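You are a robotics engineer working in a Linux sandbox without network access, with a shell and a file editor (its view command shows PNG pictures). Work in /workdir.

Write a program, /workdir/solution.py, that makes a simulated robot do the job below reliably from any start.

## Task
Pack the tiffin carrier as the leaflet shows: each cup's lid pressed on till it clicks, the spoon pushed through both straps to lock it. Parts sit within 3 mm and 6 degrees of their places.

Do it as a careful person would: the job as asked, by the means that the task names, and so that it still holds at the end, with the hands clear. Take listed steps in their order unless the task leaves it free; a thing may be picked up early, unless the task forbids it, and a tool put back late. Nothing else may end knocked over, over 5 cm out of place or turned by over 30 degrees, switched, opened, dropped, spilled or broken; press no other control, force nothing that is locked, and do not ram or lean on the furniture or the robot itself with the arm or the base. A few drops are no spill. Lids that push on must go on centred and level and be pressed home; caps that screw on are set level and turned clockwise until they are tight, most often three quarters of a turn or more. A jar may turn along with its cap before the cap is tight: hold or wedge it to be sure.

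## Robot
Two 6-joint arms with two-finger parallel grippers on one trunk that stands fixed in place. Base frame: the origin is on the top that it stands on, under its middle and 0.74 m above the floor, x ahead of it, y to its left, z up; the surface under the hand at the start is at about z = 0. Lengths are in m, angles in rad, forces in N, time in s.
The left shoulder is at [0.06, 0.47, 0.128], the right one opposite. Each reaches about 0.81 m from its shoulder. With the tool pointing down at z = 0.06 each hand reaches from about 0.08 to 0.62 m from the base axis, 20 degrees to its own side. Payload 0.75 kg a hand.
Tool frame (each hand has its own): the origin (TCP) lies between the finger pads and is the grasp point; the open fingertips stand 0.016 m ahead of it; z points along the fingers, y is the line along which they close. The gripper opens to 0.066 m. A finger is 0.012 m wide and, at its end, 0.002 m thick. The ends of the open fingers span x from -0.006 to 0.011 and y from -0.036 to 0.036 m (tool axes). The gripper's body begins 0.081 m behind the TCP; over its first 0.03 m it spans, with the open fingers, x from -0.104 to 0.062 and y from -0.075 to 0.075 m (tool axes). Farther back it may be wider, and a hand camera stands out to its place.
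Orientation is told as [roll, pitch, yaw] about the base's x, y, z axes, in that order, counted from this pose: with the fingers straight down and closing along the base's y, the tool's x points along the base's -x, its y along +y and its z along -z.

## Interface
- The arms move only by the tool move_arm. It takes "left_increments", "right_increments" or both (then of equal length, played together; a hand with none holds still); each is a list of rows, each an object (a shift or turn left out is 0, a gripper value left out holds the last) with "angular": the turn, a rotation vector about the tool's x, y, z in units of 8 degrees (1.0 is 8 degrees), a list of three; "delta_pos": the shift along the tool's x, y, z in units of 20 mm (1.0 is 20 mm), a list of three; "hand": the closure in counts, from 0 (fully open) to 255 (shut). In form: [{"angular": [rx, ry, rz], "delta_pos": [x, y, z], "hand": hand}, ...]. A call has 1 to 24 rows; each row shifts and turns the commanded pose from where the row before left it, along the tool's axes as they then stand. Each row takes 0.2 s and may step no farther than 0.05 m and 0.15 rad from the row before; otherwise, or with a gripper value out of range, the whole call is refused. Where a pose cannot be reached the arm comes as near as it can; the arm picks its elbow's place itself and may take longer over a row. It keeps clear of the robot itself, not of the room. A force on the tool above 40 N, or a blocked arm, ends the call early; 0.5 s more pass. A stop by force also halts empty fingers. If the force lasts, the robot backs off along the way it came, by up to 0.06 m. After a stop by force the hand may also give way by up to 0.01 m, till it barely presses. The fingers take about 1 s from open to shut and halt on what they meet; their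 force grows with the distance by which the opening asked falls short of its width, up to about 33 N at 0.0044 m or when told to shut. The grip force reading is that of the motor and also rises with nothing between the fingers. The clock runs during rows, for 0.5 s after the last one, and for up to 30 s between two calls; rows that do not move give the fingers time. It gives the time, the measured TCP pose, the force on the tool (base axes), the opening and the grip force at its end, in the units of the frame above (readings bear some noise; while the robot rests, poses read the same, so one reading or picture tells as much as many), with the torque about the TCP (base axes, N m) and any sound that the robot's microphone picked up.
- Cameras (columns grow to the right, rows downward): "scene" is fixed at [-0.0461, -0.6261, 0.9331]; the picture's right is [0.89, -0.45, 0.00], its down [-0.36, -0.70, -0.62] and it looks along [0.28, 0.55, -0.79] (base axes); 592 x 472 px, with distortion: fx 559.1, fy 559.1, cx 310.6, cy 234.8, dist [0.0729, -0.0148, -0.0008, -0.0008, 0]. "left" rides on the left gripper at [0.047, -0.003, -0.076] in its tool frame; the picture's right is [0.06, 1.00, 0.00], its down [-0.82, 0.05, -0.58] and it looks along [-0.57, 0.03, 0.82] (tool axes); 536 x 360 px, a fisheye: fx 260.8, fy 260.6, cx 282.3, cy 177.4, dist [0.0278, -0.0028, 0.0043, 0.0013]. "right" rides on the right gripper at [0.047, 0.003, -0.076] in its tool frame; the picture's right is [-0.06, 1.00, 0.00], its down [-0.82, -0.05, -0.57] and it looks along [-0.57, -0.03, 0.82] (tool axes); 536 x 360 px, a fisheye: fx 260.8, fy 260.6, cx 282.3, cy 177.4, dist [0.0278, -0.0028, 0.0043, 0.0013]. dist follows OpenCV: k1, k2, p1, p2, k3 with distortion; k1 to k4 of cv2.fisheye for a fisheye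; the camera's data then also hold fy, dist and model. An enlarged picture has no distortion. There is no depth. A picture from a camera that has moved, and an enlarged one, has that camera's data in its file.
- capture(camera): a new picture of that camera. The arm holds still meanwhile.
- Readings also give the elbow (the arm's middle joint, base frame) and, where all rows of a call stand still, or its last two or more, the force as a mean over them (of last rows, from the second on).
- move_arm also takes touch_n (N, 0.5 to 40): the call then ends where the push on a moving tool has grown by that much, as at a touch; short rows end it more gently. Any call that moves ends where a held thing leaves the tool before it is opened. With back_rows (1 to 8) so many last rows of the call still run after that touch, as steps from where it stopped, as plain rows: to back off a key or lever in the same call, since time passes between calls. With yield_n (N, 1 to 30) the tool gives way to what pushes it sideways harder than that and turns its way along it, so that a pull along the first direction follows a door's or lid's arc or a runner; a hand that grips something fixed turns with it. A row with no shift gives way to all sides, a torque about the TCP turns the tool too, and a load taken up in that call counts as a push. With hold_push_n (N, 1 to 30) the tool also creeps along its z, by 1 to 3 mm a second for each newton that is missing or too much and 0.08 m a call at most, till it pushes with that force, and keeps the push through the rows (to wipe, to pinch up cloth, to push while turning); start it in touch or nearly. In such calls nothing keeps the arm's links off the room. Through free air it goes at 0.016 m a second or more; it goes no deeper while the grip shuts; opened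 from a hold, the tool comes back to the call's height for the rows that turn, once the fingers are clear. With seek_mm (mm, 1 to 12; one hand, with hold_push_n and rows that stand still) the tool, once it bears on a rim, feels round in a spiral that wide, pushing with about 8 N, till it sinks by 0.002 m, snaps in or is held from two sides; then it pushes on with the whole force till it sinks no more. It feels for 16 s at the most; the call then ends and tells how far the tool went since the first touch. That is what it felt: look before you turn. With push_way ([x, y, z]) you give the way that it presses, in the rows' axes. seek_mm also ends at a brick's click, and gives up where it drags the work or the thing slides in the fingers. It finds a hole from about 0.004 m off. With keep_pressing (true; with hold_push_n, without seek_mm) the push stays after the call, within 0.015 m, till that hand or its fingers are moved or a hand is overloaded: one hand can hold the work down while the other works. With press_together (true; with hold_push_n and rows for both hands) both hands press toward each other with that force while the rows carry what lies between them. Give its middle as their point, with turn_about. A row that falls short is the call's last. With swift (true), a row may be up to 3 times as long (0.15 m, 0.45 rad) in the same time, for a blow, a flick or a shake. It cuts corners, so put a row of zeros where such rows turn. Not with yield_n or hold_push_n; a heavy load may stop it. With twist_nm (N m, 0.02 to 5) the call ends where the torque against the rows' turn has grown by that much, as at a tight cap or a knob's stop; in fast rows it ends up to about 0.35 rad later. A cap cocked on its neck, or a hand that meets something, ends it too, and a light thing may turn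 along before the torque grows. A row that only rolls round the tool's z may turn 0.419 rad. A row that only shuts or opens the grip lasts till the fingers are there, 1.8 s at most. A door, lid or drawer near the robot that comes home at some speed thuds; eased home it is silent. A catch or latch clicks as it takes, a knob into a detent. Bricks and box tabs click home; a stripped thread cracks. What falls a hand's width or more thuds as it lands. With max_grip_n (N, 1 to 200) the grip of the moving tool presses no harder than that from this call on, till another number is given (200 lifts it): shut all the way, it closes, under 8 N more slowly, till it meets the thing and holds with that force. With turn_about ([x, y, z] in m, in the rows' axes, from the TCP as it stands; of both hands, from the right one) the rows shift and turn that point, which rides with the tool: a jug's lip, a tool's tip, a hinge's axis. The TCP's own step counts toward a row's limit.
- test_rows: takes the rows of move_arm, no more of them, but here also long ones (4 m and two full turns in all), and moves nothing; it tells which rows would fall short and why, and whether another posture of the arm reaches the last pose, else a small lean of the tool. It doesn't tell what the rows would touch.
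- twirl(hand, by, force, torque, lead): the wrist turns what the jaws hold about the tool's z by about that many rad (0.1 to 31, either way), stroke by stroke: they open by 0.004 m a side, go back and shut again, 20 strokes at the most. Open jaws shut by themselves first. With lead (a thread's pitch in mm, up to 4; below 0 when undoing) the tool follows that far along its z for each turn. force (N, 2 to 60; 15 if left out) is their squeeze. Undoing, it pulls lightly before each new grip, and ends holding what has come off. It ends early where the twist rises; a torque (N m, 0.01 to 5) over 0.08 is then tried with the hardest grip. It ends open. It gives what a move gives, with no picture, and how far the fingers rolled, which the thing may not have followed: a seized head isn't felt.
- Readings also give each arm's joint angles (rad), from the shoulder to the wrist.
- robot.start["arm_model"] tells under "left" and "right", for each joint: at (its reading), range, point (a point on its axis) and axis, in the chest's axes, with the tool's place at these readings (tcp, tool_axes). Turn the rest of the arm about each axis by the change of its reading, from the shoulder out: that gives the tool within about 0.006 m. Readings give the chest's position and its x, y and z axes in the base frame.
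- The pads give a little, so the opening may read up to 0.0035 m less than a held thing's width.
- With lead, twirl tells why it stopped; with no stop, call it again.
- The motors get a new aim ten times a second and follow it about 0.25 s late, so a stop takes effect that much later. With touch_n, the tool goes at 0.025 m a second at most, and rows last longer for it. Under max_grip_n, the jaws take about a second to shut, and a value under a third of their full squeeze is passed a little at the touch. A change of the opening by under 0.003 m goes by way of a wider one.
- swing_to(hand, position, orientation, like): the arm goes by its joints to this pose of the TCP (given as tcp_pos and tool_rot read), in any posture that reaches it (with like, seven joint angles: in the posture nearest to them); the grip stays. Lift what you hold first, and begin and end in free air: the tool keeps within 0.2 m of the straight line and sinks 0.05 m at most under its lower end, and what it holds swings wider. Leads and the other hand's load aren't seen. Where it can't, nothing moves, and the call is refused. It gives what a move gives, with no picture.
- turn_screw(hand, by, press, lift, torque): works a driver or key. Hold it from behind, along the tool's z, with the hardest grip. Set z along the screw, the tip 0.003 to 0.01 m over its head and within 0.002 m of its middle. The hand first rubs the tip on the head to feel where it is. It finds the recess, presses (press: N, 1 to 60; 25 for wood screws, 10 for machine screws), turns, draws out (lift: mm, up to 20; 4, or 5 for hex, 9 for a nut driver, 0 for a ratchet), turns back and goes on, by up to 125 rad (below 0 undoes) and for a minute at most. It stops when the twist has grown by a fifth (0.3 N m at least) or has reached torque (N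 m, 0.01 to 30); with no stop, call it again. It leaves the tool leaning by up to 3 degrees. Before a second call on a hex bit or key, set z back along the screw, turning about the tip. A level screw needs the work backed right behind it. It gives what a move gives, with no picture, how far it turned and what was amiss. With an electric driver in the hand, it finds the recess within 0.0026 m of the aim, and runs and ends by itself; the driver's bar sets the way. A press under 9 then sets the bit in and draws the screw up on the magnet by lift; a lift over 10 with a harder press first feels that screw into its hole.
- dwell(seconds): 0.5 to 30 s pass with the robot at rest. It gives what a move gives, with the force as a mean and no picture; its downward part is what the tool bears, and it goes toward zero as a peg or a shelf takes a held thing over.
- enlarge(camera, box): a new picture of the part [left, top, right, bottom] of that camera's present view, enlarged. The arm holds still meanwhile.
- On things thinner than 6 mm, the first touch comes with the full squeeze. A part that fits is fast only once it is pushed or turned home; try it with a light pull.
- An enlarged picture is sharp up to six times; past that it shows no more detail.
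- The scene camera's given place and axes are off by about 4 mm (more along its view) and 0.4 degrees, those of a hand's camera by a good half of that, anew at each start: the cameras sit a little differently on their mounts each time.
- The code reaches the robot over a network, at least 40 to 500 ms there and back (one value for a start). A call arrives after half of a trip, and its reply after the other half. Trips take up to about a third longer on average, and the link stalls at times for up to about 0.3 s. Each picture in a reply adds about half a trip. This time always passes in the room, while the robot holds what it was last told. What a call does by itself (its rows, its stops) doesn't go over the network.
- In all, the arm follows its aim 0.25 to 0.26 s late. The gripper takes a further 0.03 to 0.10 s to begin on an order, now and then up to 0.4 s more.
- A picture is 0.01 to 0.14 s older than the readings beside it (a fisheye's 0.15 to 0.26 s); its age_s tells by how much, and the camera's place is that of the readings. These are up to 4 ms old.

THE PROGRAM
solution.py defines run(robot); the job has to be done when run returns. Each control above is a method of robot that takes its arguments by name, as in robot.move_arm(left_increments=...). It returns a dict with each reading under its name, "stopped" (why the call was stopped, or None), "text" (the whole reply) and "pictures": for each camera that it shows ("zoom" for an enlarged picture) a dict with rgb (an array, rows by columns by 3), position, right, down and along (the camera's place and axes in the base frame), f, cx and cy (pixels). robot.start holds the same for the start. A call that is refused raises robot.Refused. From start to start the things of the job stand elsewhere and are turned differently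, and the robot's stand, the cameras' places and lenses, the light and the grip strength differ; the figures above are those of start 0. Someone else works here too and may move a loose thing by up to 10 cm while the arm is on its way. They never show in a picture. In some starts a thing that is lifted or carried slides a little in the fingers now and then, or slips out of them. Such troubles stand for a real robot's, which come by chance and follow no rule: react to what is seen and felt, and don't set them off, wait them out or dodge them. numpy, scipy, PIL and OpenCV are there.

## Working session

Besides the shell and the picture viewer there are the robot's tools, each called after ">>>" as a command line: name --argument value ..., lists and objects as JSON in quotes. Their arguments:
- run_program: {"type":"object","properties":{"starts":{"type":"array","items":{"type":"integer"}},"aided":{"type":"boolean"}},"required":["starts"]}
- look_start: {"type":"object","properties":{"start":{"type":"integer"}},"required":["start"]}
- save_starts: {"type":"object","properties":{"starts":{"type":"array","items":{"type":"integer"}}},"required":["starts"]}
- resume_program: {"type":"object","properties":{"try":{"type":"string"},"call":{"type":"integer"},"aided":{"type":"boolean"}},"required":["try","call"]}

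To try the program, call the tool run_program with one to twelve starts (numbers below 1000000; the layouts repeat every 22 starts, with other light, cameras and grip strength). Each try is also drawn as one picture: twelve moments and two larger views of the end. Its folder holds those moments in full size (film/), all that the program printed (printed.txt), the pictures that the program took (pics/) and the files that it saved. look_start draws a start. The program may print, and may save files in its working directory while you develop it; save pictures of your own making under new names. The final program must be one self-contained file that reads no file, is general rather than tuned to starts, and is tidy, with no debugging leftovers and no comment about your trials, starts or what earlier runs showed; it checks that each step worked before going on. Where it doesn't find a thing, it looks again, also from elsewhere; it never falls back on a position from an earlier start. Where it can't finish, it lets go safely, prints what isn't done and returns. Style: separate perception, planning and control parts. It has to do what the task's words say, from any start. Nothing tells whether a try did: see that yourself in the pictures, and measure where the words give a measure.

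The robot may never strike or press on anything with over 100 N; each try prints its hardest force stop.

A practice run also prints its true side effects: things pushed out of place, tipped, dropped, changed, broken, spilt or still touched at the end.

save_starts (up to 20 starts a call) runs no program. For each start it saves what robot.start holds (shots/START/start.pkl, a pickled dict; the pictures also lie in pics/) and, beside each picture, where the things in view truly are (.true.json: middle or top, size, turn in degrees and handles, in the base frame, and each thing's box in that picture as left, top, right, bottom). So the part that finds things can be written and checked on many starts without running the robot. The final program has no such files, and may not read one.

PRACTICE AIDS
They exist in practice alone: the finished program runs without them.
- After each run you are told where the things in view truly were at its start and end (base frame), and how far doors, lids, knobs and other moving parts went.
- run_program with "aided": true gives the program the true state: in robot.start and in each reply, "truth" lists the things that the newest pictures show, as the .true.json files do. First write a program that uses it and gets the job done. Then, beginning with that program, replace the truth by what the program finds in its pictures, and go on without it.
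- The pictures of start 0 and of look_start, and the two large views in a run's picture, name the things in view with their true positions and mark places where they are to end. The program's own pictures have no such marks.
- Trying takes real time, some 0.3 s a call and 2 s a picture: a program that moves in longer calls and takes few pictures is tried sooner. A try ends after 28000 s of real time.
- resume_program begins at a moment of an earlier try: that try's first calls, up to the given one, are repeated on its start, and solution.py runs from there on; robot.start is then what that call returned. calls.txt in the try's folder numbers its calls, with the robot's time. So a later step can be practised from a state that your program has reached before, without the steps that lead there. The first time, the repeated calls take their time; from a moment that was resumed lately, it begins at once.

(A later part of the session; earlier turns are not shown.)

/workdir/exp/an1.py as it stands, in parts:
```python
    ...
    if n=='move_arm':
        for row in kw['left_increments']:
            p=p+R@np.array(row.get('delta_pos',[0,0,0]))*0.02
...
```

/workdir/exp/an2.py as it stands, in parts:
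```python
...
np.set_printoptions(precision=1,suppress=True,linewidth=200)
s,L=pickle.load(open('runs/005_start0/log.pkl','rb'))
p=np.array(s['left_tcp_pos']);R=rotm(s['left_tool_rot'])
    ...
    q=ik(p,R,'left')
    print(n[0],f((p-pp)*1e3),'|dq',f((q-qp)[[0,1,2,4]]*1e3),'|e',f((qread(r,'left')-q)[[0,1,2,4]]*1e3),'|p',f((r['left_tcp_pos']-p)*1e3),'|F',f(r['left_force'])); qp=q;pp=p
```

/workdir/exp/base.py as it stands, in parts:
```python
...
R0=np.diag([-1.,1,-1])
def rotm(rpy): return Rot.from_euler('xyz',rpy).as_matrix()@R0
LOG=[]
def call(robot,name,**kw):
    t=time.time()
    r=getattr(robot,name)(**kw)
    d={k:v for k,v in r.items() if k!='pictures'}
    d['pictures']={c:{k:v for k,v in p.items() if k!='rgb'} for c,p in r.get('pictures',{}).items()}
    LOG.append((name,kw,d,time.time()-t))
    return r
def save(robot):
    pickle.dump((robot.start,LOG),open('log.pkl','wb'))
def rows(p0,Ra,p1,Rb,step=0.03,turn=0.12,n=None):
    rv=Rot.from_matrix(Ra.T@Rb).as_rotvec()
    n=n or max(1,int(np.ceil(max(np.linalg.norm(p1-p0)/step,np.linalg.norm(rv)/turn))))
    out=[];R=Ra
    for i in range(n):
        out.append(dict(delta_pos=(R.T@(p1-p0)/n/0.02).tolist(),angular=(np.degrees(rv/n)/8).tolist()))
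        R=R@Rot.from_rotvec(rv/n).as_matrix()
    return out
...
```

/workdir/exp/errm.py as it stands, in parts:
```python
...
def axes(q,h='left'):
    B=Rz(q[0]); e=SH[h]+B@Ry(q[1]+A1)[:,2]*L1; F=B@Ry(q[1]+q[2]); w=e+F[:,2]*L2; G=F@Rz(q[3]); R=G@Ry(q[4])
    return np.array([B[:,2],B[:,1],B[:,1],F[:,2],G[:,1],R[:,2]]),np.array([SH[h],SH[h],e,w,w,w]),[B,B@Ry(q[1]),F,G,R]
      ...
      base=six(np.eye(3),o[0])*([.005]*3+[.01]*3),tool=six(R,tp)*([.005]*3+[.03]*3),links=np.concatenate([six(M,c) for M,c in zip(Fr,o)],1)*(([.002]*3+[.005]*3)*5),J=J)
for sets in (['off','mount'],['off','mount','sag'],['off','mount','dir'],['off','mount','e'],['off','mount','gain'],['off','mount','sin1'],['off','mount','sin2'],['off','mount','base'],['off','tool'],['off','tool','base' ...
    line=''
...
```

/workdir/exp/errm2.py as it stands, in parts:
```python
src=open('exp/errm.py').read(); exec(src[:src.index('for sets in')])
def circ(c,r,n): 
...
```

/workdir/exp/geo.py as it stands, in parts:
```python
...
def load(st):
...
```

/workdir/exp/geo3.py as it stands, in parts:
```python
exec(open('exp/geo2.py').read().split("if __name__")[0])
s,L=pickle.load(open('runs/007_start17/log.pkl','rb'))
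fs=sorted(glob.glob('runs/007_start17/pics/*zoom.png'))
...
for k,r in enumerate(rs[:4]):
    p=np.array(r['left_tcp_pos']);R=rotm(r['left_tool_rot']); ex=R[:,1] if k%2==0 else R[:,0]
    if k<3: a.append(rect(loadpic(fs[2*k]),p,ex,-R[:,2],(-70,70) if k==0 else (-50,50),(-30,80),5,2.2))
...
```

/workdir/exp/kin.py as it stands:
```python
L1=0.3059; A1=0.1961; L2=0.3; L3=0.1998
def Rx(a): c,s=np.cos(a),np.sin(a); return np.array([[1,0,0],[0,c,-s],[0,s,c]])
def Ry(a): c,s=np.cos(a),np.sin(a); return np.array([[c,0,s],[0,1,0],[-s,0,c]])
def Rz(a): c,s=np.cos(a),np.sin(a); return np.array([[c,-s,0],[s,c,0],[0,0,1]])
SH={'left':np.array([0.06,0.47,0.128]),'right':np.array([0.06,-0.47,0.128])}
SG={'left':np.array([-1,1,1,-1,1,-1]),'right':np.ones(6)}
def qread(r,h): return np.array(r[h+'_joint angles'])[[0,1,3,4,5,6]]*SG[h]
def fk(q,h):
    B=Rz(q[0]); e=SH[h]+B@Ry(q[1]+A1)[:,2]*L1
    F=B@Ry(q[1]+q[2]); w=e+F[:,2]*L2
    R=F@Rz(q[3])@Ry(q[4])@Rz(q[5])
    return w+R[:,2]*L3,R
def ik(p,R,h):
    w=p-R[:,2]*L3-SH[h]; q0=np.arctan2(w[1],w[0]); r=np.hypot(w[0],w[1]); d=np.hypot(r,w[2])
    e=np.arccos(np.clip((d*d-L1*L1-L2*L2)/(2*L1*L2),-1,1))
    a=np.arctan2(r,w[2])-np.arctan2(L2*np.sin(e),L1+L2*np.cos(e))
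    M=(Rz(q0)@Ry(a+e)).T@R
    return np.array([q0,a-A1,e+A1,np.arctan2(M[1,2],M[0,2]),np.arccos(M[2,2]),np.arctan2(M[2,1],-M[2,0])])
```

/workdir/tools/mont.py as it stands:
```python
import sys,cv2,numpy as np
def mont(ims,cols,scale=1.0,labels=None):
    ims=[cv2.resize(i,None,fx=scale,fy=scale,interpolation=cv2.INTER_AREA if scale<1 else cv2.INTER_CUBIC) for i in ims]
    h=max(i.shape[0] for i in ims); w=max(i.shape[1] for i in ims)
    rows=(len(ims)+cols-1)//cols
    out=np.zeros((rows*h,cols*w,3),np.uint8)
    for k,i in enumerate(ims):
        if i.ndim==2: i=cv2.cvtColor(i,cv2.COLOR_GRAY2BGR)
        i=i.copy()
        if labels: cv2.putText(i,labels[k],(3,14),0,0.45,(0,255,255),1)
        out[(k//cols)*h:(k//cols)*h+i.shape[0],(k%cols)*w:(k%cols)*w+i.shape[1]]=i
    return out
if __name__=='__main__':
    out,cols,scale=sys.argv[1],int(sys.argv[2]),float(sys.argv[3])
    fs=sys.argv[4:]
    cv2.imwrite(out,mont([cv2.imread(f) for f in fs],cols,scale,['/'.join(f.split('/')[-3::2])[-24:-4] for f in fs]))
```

View /workdir/v/a.png

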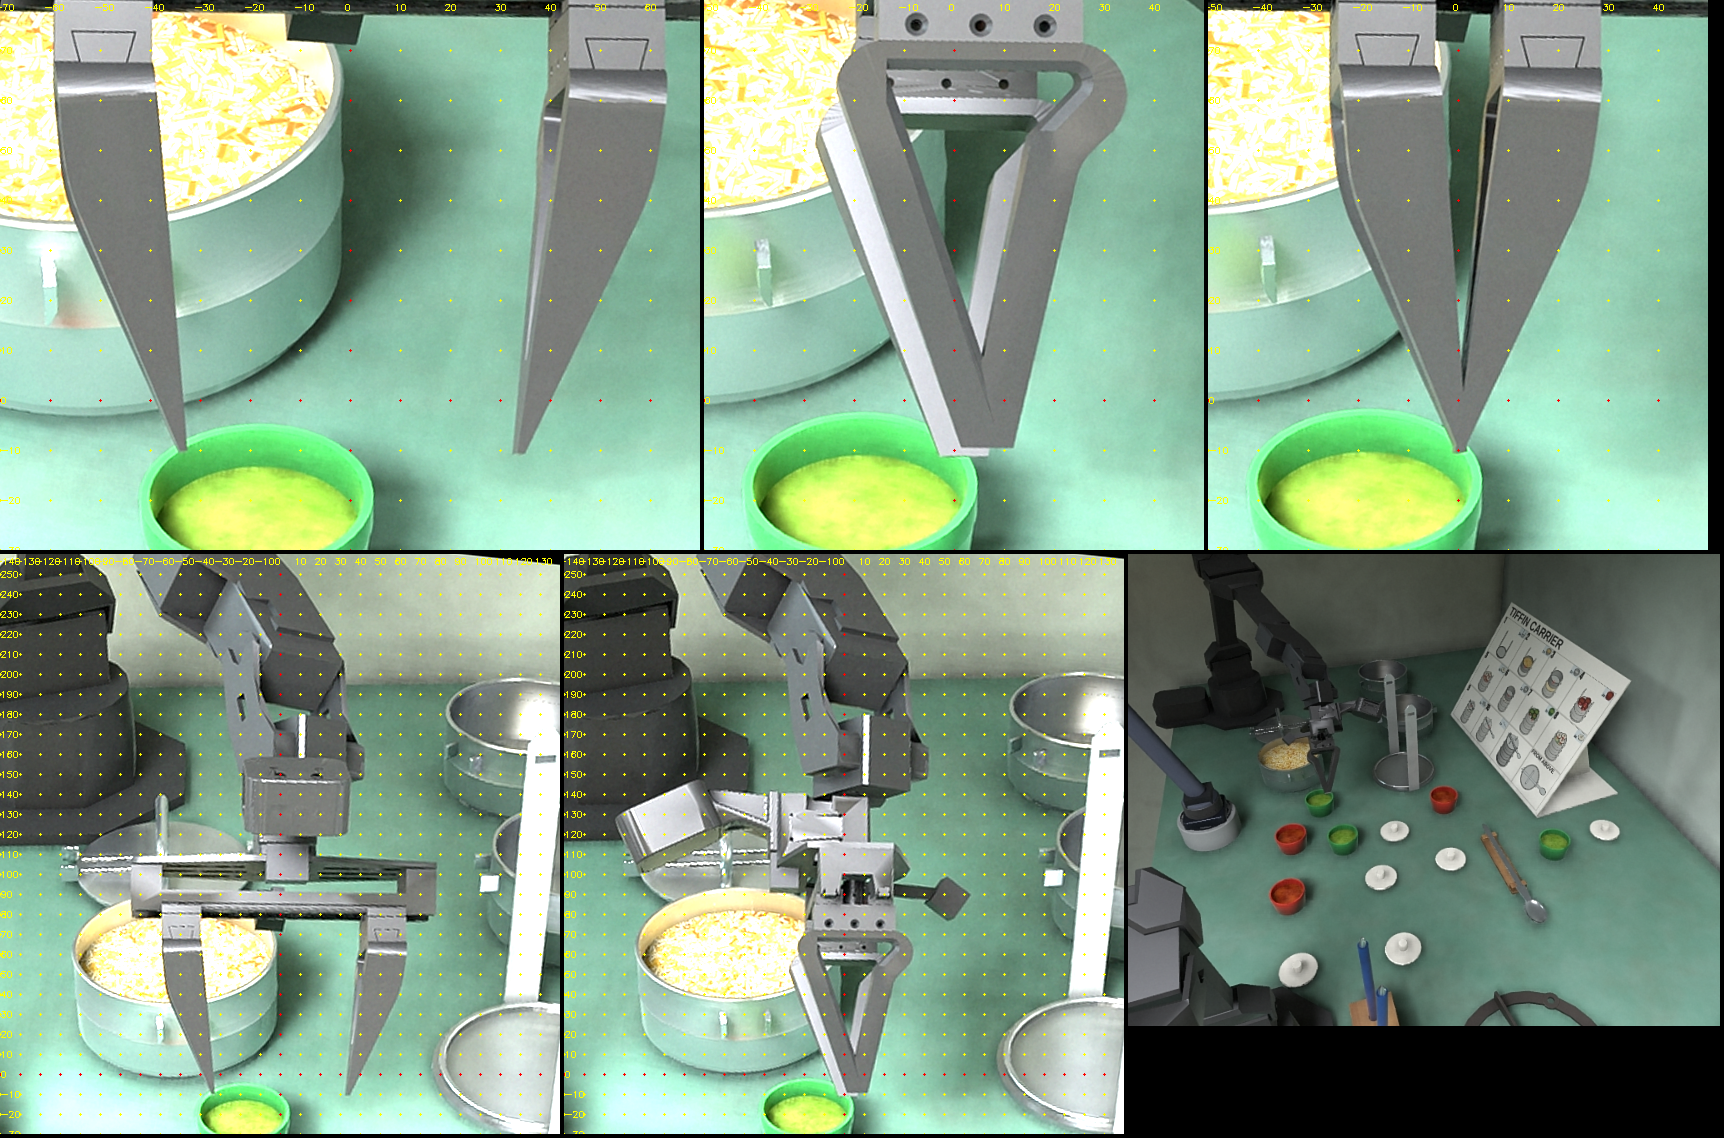

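View /workdir/v/b.png

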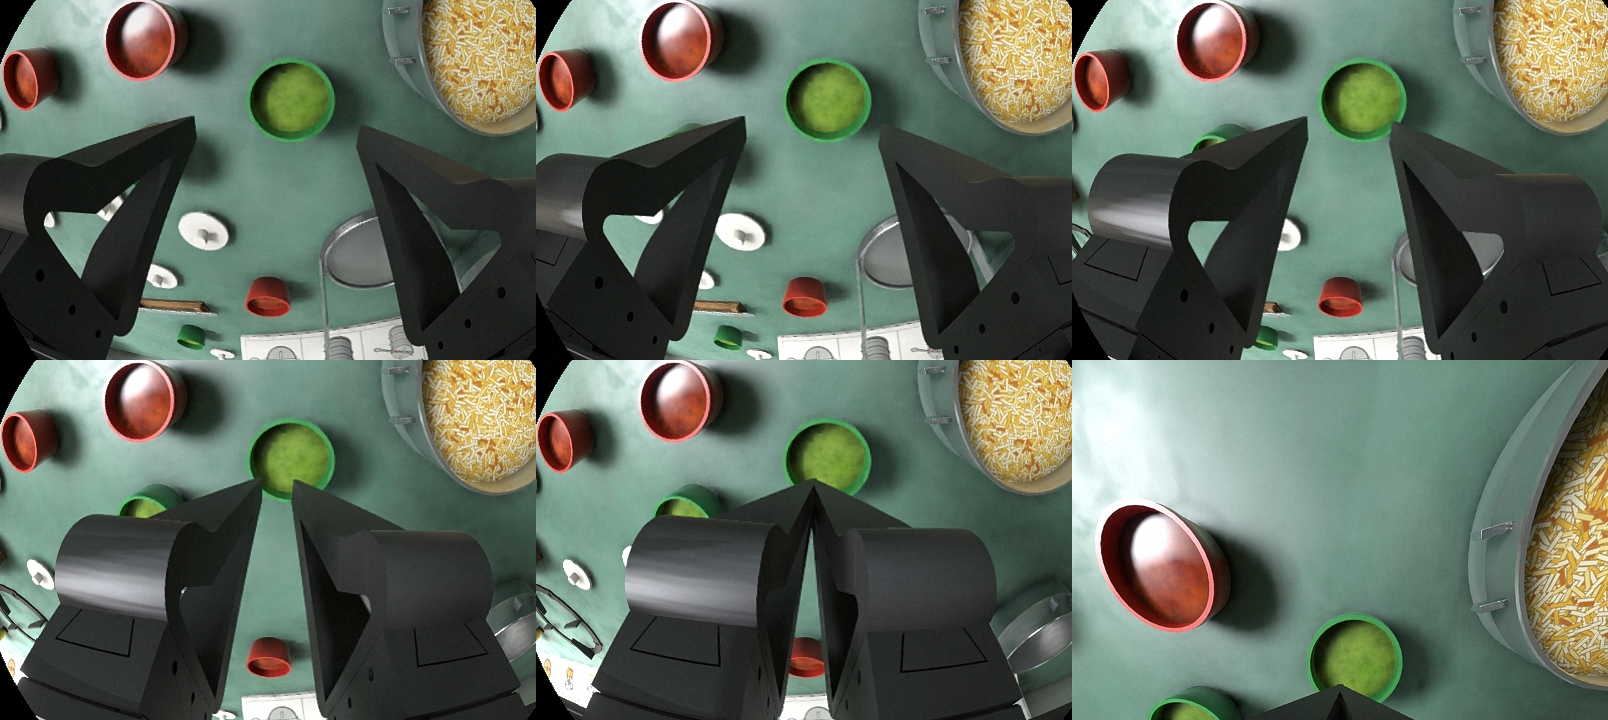

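```bash
cd /workdir
cat > exp/an4.py <<'E'
src=open('exp/errm.py').read(); exec(src[:src.index('for sets in')])
np.set_printoptions(precision=2)
for grp in (['005_start0'],['005_start3'],['005_start11'],['005_start15'],['007_start17']):
  E=[];TT=[];G=[];S=[];Q=[]
  for run in grp:
    s,L=pickle.load(open(f'runs/{run}/log.pkl','rb'))
    p=np.array(s['left_tcp_pos']);R=rotm([0,0,0]);qp=qread(s,'left')
    for n,kw,r,t in L:
        if 'left_tcp_pos' not in r: continue
        for row in kw.get('left_increments',[]):
            p=p+R@np.array(row.get('delta_pos',[0,0,0]))*0.02; R=R@Rot.from_rotvec(np.radians(8*np.array(row.get('angular',[0,0,0])))).as_matrix()
        tp=np.array(r['left_tcp_pos']);q=qread(r,'left');a,o,_=axes(q);Rr=fk(q,'left')[1]
        TT.append(np.cross(a,tp-o)@r['left_force']+a@r['left_wrist_torque']);E.append(q-ik(p,R,'left'))
        pts=[(o[1]+o[2])/2,(o[2]+o[3])/2,o[3]+Rr[:,2]*.08];ms=[.8,.75,.75]
        G.append([sum(m*a[j]@np.cross(c-o[j],[0,0,-9.8]) for c,m in list(zip(pts,ms))[[0,0,1,2,2,2][j]:]) for j in range(6)])
        S.append(np.sign(q-qp)*(abs(q-qp)>.03));qp=q;Q.append(q)
  E,TT,G,S=map(np.array,(E,TT,G,S)); print(grp)
  for j in range(6):
    A=np.c_[TT[:,j],G[:,j],np.ones(len(E))];c=np.linalg.lstsq(A,E[:,j]*1e3,rcond=1e-3)[0]
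    print(' j',j,'e=mrad/Nm,grav,const',c,'res %.1f'%(A@c-E[:,j]*1e3).std(),'G %.1f'%G[:,j].mean(),*['| e %.0f~%.1f tau %.2f~%.2f'%(E[k,j].mean()*1e3,E[k,j].std()*1e3,TT[k,j].mean(),TT[k,j].std()) for k in (S[:,j]>0,S[:,j]<0) if k.any()])
E
python3 exp/an4.py
```

```text
['005_start0']
 j 0 e=mrad/Nm,grav,const [5.72 0.   5.61] res 2.1 G 0.0 | e 3~1.5 tau -0.27~0.29 | e 8~1.8 tau 0.07~0.27
 j 1 e=mrad/Nm,grav,const [ 0.73 -5.68 43.19] res 15.5 G 5.8 | e -10~2.4 tau 1.62~0.27 | e 27~6.7 tau 0.53~1.57
 j 2 e=mrad/Nm,grav,const [  2.1  -87.11 271.64] res 3.5 G 3.2 | e -21~4.9 tau -4.65~1.50 | e -0~3.5 tau 4.87~1.15
 j 3 e=mrad/Nm,grav,const [   0.22 -999.66    3.58] res 0.7 G 0.0
 j 4 e=mrad/Nm,grav,const [ -1.29 262.66  23.49] res 3.3 G -0.0 | e 17~2.6 tau 0.76~2.09 | e 26~3.1 tau -0.59~2.97
 j 5 e=mrad/Nm,grav,const [64.68  0.    5.01] res 2.2 G -0.0 | e 3~1.6 tau -0.01~0.02 | e 8~2.0 tau 0.02~0.02
['005_start3']
 j 0 e=mrad/Nm,grav,const [ 2.63  0.   -4.57] res 2.7 G 0.0 | e -6~1.6 tau -0.26~0.39 | e -3~2.3 tau 0.21~0.33
 j 1 e=mrad/Nm,grav,const [-9.84  0.6  18.57] res 9.3 G 4.1 | e 1~4.9 tau 1.78~0.39 | e 24~9.3 tau 0.07~0.69
 j 2 e=mrad/Nm,grav,const [  1.33   5.49 -21.03] res 7.0 G 3.3 | e -7~8.3 tau -3.86~2.40 | e 4~6.9 tau 5.45~0.96
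 j 3 e=mrad/Nm,grav,const [ 2.01 10.31  6.46] res 3.0 G -0.0 | e 5~2.3 tau -0.06~0.20 | e 9~2.8 tau 0.02~0.20
 j 4 e=mrad/Nm,grav,const [ 0.17 34.3   4.22] res 5.6 G 0.0 | e 2~5.5 tau 0.49~3.22 | e 9~2.8 tau -0.61~2.92
 j 5 e=mrad/Nm,grav,const [65.29  0.   -1.78] res 4.6 G -0.0 | e -6~3.0 tau -0.03~0.03 | e 2~4.1 tau 0.03~0.02
['005_start11']
 j 0 e=mrad/Nm,grav,const [ 5.43  0.   -2.85] res 4.5 G 0.0 | e -7~4.1 tau -0.47~0.26 | e -0~3.2 tau 0.31~0.32
 j 1 e=mrad/Nm,grav,const [-9.2  -0.5  19.81] res 7.6 G 4.1 | e 1~4.3 tau 1.45~0.36 | e 21~7.3 tau -0.11~0.33
 j 2 e=mrad/Nm,grav,const [  1.46  14.04 -49.12] res 5.8 G 3.3 | e -7~6.2 tau -3.50~2.10 | e 4~6.8 tau 4.72~0.80
 j 3 e=mrad/Nm,grav,const [-1.32 29.74  6.01] res 3.2 G -0.0 | e 5~2.7 tau -0.04~0.23 | e 8~3.6 tau -0.04~0.21
 j 4 e=mrad/Nm,grav,const [-0.28 24.56  6.09] res 4.8 G 0.0 | e 5~4.6 tau 0.48~2.78 | e 9~5.0 tau -0.29~2.63
 j 5 e=mrad/Nm,grav,const [103.55   0.    -1.79] res 4.4 G -0.0 | e -6~4.0 tau -0.02~0.03 | e 2~3.5 tau 0.02~0.02
['005_start15']
 j 0 e=mrad/Nm,grav,const [ 3.03  0.   -2.18] res 3.4 G 0.0 | e -5~2.8 tau -0.23~0.28 | e -0~2.4 tau 0.20~0.26
 j 1 e=mrad/Nm,grav,const [-6.66 -1.62 23.69] res 9.7 G 4.1 | e 1~3.9 tau 1.56~0.57 | e 23~8.1 tau 0.02~0.64
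 j 2 e=mrad/Nm,grav,const [   1.73   41.81 -146.13] res 5.4 G 3.3 | e -12~6.9 tau -3.55~2.04 | e -0~6.5 tau 4.77~1.11
 j 3 e=mrad/Nm,grav,const [-1.03 19.04  4.52] res 2.9 G -0.0 | e 4~2.4 tau -0.05~0.18 | e 5~2.4 tau 0.06~0.22
 j 4 e=mrad/Nm,grav,const [ 0.14 10.17  7.9 ] res 4.9 G 0.0 | e 7~5.0 tau 0.56~2.84 | e 10~4.2 tau -0.59~2.59
 j 5 e=mrad/Nm,grav,const [106.61   0.    -0.48] res 3.5 G -0.0 | e -4~2.9 tau -0.02~0.02 | e 2~3.5 tau 0.02~0.02
['007_start17']
 j 0 e=mrad/Nm,grav,const [3.28 0.   0.57] res 1.8 G 0.0 | e -3~0.0 tau -0.46~0.00 | e 2~0.0 tau 0.13~0.26
 j 1 e=mrad/Nm,grav,const [   3.68  101.03 -708.04] res 4.1 G 7.0 | e 21~32.8 tau 0.70~0.53 | e -13~0.0 tau -2.51~0.00
 j 2 e=mrad/Nm,grav,const [   6.11  158.57 -549.65] res 20.2 G 3.3 | e -8~0.0 tau -2.18~0.00 | e -63~68.0 tau 3.00~1.67
 j 3 e=mrad/Nm,grav,const [-12.57  89.04  -1.48] res 1.9 G 0.0 | e -3~0.0 tau 0.06~0.00 | e 14~0.0 tau -0.26~0.00
 j 4 e=mrad/Nm,grav,const [ -2.13 -42.72  29.62] res 17.2 G 0.1 | e 42~34.7 tau 2.59~0.40 | e 19~0.0 tau -0.63~0.00
 j 5 e=mrad/Nm,grav,const [47.78  0.   -2.5 ] res 5.0 G 0.0 | e -12~1.0 tau -0.02~0.06 | e -3~7.1 tau 0.00~0.08
```

```bash
cd /workdir; cat exp/base.py exp/kin.py > solution.py; cat >> solution.py <<'E'
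def run(robot):
    rng=np.random.default_rng(int(robot.start['left_tcp_pos'][1]*1000))
    cur={}
    for h,y in (('left',0.4),('right',-0.4)):
        call(robot,'swing_to',hand=h,position=[0.3,y,0.3],orientation=[0,0,0]); cur[h]=ik(np.array([0.3,y,0.3]),R0,h)
    for i in range(70):
        kw={};tg={}
        for h in cur:
            sg=1 if h=='left' else -1
            while True:
                if i%3==0:
                    ang=-sg*rng.uniform(-0.1,0.3); r=rng.uniform(0.18,0.58); z=rng.uniform(0.12 if h=='left' else 0.22,0.3)
                    q=ik(SH[h]*[1,1,0]+[r*np.cos(ang),r*np.sin(ang),z],Rz(ang)@Ry(-rng.uniform(-0.1,0.4))@Rx(rng.uniform(-0.2,0.2))@Rz(rng.uniform(-1.5,1.5))@R0,h)
                else: q=cur[h]+rng.choice([-1,1],6)*rng.uniform(0.04,0.06,6)
                p=fk(q,h)[0]
                if q[2]>0.65 and q[4]<2.1 and p[2]>(0.1 if h=='left' else 0.2) and p[0]<(0.62 if h=='left' else 0.5): break
            tg[h]=q
        n=max(2,int(max(abs(tg[h]-cur[h]).max() for h in cur)/0.09)+1); n=min(n,21)
        for h in cur:
            P=[fk(cur[h]+(tg[h]-cur[h])*k/n,h) for k in range(n+1)]
            kw[h+'_increments']=[rows(*P[k],*P[k+1],n=1)[0] for k in range(n)]+[{'delta_pos':[0,0,0]}]*(i%2*2)
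        try: r=call(robot,'move_arm',**kw)
        except robot.Refused as e: print(e); continue
        LOG[-1][2]['cmd']=(dict(cur),tg); cur=dict(tg)
        if r['stopped']: print(r['stopped']); break
    save(robot)
E
```

```text
(no output)
```

>>> run_program --starts '[0,10]' --aided true

```text
start 0: the program ran to its end; ended at 169 s after 72 calls; force stops 0; side effects: none; picture: runs/008_start0/film.png
truly, at the start (base frame, m): tiffin frame middle [0.367, 0.162, 0.102], turned -167.0 degrees; rice tier middle [0.141, 0.313, 0.031], turned -17.0 degrees; empty tier middle [0.326, 0.339, 0.031], turned -1.0 degrees; pickle cup middle [0.153, 0.007, 0.016], turned 91.0 degrees; pickle cup middle [0.082, -0.138, 0.016], turned -6.0 degrees; pickle cup middle [0.146, 0.118, 0.016], turned 99.0 degrees; empty tier middle [0.541, 0.535, 0.031], turned -83.0 degrees; chutney cup middle [0.437, 0.024, 0.016], turned -26.0 degrees; chutney cup middle [0.344, -0.158, 0.016], turned 4.0 degrees; chutney cup middle [0.408, -0.066, 0.016], turned -105.0 degrees; tiffin cover middle [0.317, 0.519, 0.025], turned -70.0 degrees; locking spoon middle [0.5, -0.152, 0.013], turned -90.0 degrees; cup lid middle [0.101, -0.257, 0.01], turned -63.0 degrees; cup lid middle [0.19, -0.112, 0.01], turned 3.0 degrees; cup lid middle [0.6, -0.248, 0.01], turned 70.0 degrees; cup lid middle [0.238, 0.009, 0.01], turned -177.0 degrees
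truly, at the end (base frame, m): tiffin frame middle [0.272, 0.143, 0.102], turned -169.0 degrees; rice tier middle [0.141, 0.313, 0.031], turned -17.0 degrees; empty tier middle [0.326, 0.339, 0.031], turned -1.0 degrees; pickle cup middle [0.153, 0.007, 0.016], turned 91.0 degrees; pickle cup middle [0.082, -0.138, 0.016], turned -6.0 degrees; pickle cup middle [0.146, 0.118, 0.016], turned 99.0 degrees; empty tier middle [0.541, 0.535, 0.031], turned -83.0 degrees; chutney cup middle [0.437, 0.024, 0.016], turned -26.0 degrees; chutney cup middle [0.344, -0.158, 0.016], turned 4.0 degrees; chutney cup middle [0.408, -0.066, 0.016], turned -105.0 degrees; tiffin cover middle [0.317, 0.519, 0.025], turned -70.0 degrees; locking spoon middle [0.5, -0.152, 0.013], turned -90.0 degrees; cup lid middle [0.101, -0.257, 0.01], turned -63.0 degrees; cup lid middle [0.19, -0.112, 0.01], turned 3.0 degrees; cup lid middle [0.6, -0.248, 0.01], turned 70.0 degrees; cup lid middle [0.238, 0.009, 0.01], turned -177.0 degrees

start 10: the program ran to its end; ended at 163 s after 72 calls; force stops 0; side effects: none; picture: runs/008_start10/film.png
truly, at the start (base frame, m): tiffin frame middle [0.376, 0.136, 0.102], turned -83.0 degrees; rice tier middle [0.208, 0.318, 0.031], turned -100.0 degrees; empty tier middle [0.428, 0.31, 0.031], turned -84.0 degrees; pickle cup middle [0.249, -0.004, 0.016], turned -2.0 degrees; pickle cup middle [0.144, 0.166, 0.016], turned 75.0 degrees; pickle cup middle [0.4, -0.064, 0.016], turned -131.0 degrees; empty tier middle [0.512, 0.508, 0.031], turned -111.0 degrees; chutney cup middle [0.511, 0.039, 0.016], turned 42.0 degrees; chutney cup middle [0.395, -0.156, 0.016], turned -129.0 degrees; chutney cup middle [0.382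, -0.252, 0.016], turned -169.0 degrees; tiffin cover middle [0.281, 0.528, 0.025], turned -52.0 degrees; locking spoon middle [0.514, -0.167, 0.013], turned -92.0 degrees; cup lid middle [0.29, -0.183, 0.01], turned 117.0 degrees; cup lid middle [0.296, -0.272, 0.01], turned 179.0 degrees; cup lid middle [0.637, -0.127, 0.01], turned 47.0 degrees; cup lid middle [0.057, -0.164, 0.01], turned -177.0 degrees
truly, at the end (base frame, m): tiffin frame middle [0.376, 0.136, 0.102], turned -83.0 degrees; rice tier middle [0.208, 0.318, 0.031], turned -100.0 degrees; empty tier middle [0.428, 0.31, 0.031], turned -84.0 degrees; pickle cup middle [0.249, -0.004, 0.016], turned -2.0 degrees; pickle cup middle [0.144, 0.166, 0.016], turned 75.0 degrees; pickle cup middle [0.4, -0.064, 0.016], turned -131.0 degrees; empty tier middle [0.512, 0.508, 0.031], turned -111.0 degrees; chutney cup middle [0.511, 0.039, 0.016], turned 42.0 degrees; chutney cup middle [0.395, -0.156, 0.016], turned -129.0 degrees; chutney cup middle [0.382, -0.252, 0.016], turned -169.0 degrees; tiffin cover middle [0.281, 0.528, 0.025], turned -52.0 degrees; locking spoon middle [0.514, -0.167, 0.013], turned -92.0 degrees; cup lid middle [0.29, -0.183, 0.01], turned 117.0 degrees; cup lid middle [0.296, -0.272, 0.01], turned 179.0 degrees; cup lid middle [0.637, -0.127, 0.01], turned 47.0 degrees; cup lid middle [0.057, -0.164, 0.01], turned -177.0 degrees
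```

```bash
cd /workdir; cat > exp/an5.py <<'E'
src=open('exp/errm.py').read(); exec(src[:src.index('for sets in')])
np.set_printoptions(precision=1)
for run in ('008_start0','008_start10'):
  s,L=pickle.load(open(f'runs/{run}/log.pkl','rb'))
  for h in ('left','right'):
    E=[];G=[];S=[];TT=[];N=[]
    for n,kw,r,t in L:
        if 'cmd' not in r: continue
        q0,q1=r['cmd'][0][h],r['cmd'][1][h]; q=qread(r,h); a,o,_=axes(q,h);Rr=fk(q,h)[1]
        pts=[(o[1]+o[2])/2,(o[2]+o[3])/2,o[3]+Rr[:,2]*.08];ms=[.8,.75,.75]
        G.append([sum(m*a[j]@np.cross(c-o[j],[0,0,-9.8]) for c,m in list(zip(pts,ms))[[0,0,1,2,2,2][j]:]) for j in range(6)])
        E.append(q-q1);S.append(np.sign(q1-q0)*(abs(q1-q0)>0.039));TT.append(np.cross(a,o[3]-o)@r[h+'_force']);N.append('angular' in kw[h+'_increments'][-1])
    E,G,S,TT,N=map(np.array,(E,G,S,TT,N)); print(run,h,len(E),'[const,grav,width,width*|grav|,width*nostill]')
    for j in range(6):
        k=S[:,j]!=0; A=np.c_[np.ones(len(E)),G[:,j],-S[:,j],-S[:,j]*abs(G[:,j]),-S[:,j]*N][k];c=np.linalg.lstsq(A,E[k,j]*1e3,rcond=1e-3)[0]
        B=np.c_[TT[:,j],G[:,j]];d=np.linalg.lstsq(B,E[:,j]*1e3,rcond=1e-3)[0]
        print('  j',j,c,'res %.1f'%(A@c-E[k,j]*1e3).std(),*(('tau,grav',d,'res %.1f'%(B@d-E[:,j]*1e3).std()) if j<3 else ()))
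E
python3 exp/an5.py
```

```text
008_start0 left 70 [const,grav,width,width*|grav|,width*nostill]
  j 0 [-1.8  0.   3.5  0.   0.2] res 3.0 tau,grav [12.8  0. ] res 3.0
  j 1 [3.8 2.8 9.  1.9 1. ] res 2.2 tau,grav [7.4 2.8] res 4.1
  j 2 [-17.    7.    8.2   0.1   1.7] res 3.2 tau,grav [4.7 1.6] res 3.8
  j 3 [-0.4  9.   1.  12.7  1.6] res 2.4
  j 4 [ 1.2  1.5  4.8  6.5 -0.4] res 3.0
  j 5 [-2.3  0.   2.4  0.   2.1] res 3.9
008_start0 right 70 [const,grav,width,width*|grav|,width*nostill]
  j 0 [-0.5 -0.   2.5  0.   2.4] res 3.7 tau,grav [10.6  0. ] res 3.8
  j 1 [4.3 3.2 9.1 1.8 0.9] res 2.9 tau,grav [7.3 2.9] res 4.2
  j 2 [-18.7   7.1 -12.7   6.2   0.1] res 4.0 tau,grav [4.1 1.2] res 4.3
  j 3 [ 0.6  5.7  3.2 -7.4  1.2] res 2.0
  j 4 [2.3 7.7 2.2 4.4 1.6] res 3.1
  j 5 [-1.2  0.   2.9 -0.   1.2] res 4.1
008_start10 left 70 [const,grav,width,width*|grav|,width*nostill]
  j 0 [0.  0.  2.9 0.  0.2] res 2.6 tau,grav [6.8 0. ] res 2.9
  j 1 [2.  2.9 8.6 2.  1.5] res 3.0 tau,grav [7.8 2.3] res 4.5
  j 2 [-3.8  3.7 38.1 -9.5  2.9] res 5.4 tau,grav [4.2 2.3] res 6.1
  j 3 [-0.9 11.4  2.7  7.2  0.3] res 2.8
  j 4 [ 1.9 -0.8  4.9  4.  -0. ] res 4.0
  j 5 [1.1 0.  2.  0.  1.7] res 3.6
008_start10 right 70 [const,grav,width,width*|grav|,width*nostill]
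  j 0 [0.9 0.  2.7 0.  0.4] res 3.1 tau,grav [8.8 0. ] res 3.7
  j 1 [4.5 3.2 9.2 1.5 0.2] res 3.1 tau,grav [7.6 3.2] res 4.7
  j 2 [-28.7  10.  -13.2   6.    1.2] res 3.8 tau,grav [4.1 1.1] res 4.4
  j 3 [-1.1 12.4  1.  16.4  1. ] res 2.7
  j 4 [1.5 6.7 3.9 1.5 0.3] res 3.3
  j 5 [0.  0.  2.  0.  1.9] res 3.9
```

```bash
cd /workdir
python3 tools/mont.py v/a.png 4 0.6 runs/008_start0/film/*.png
```

```text
(no output)
```

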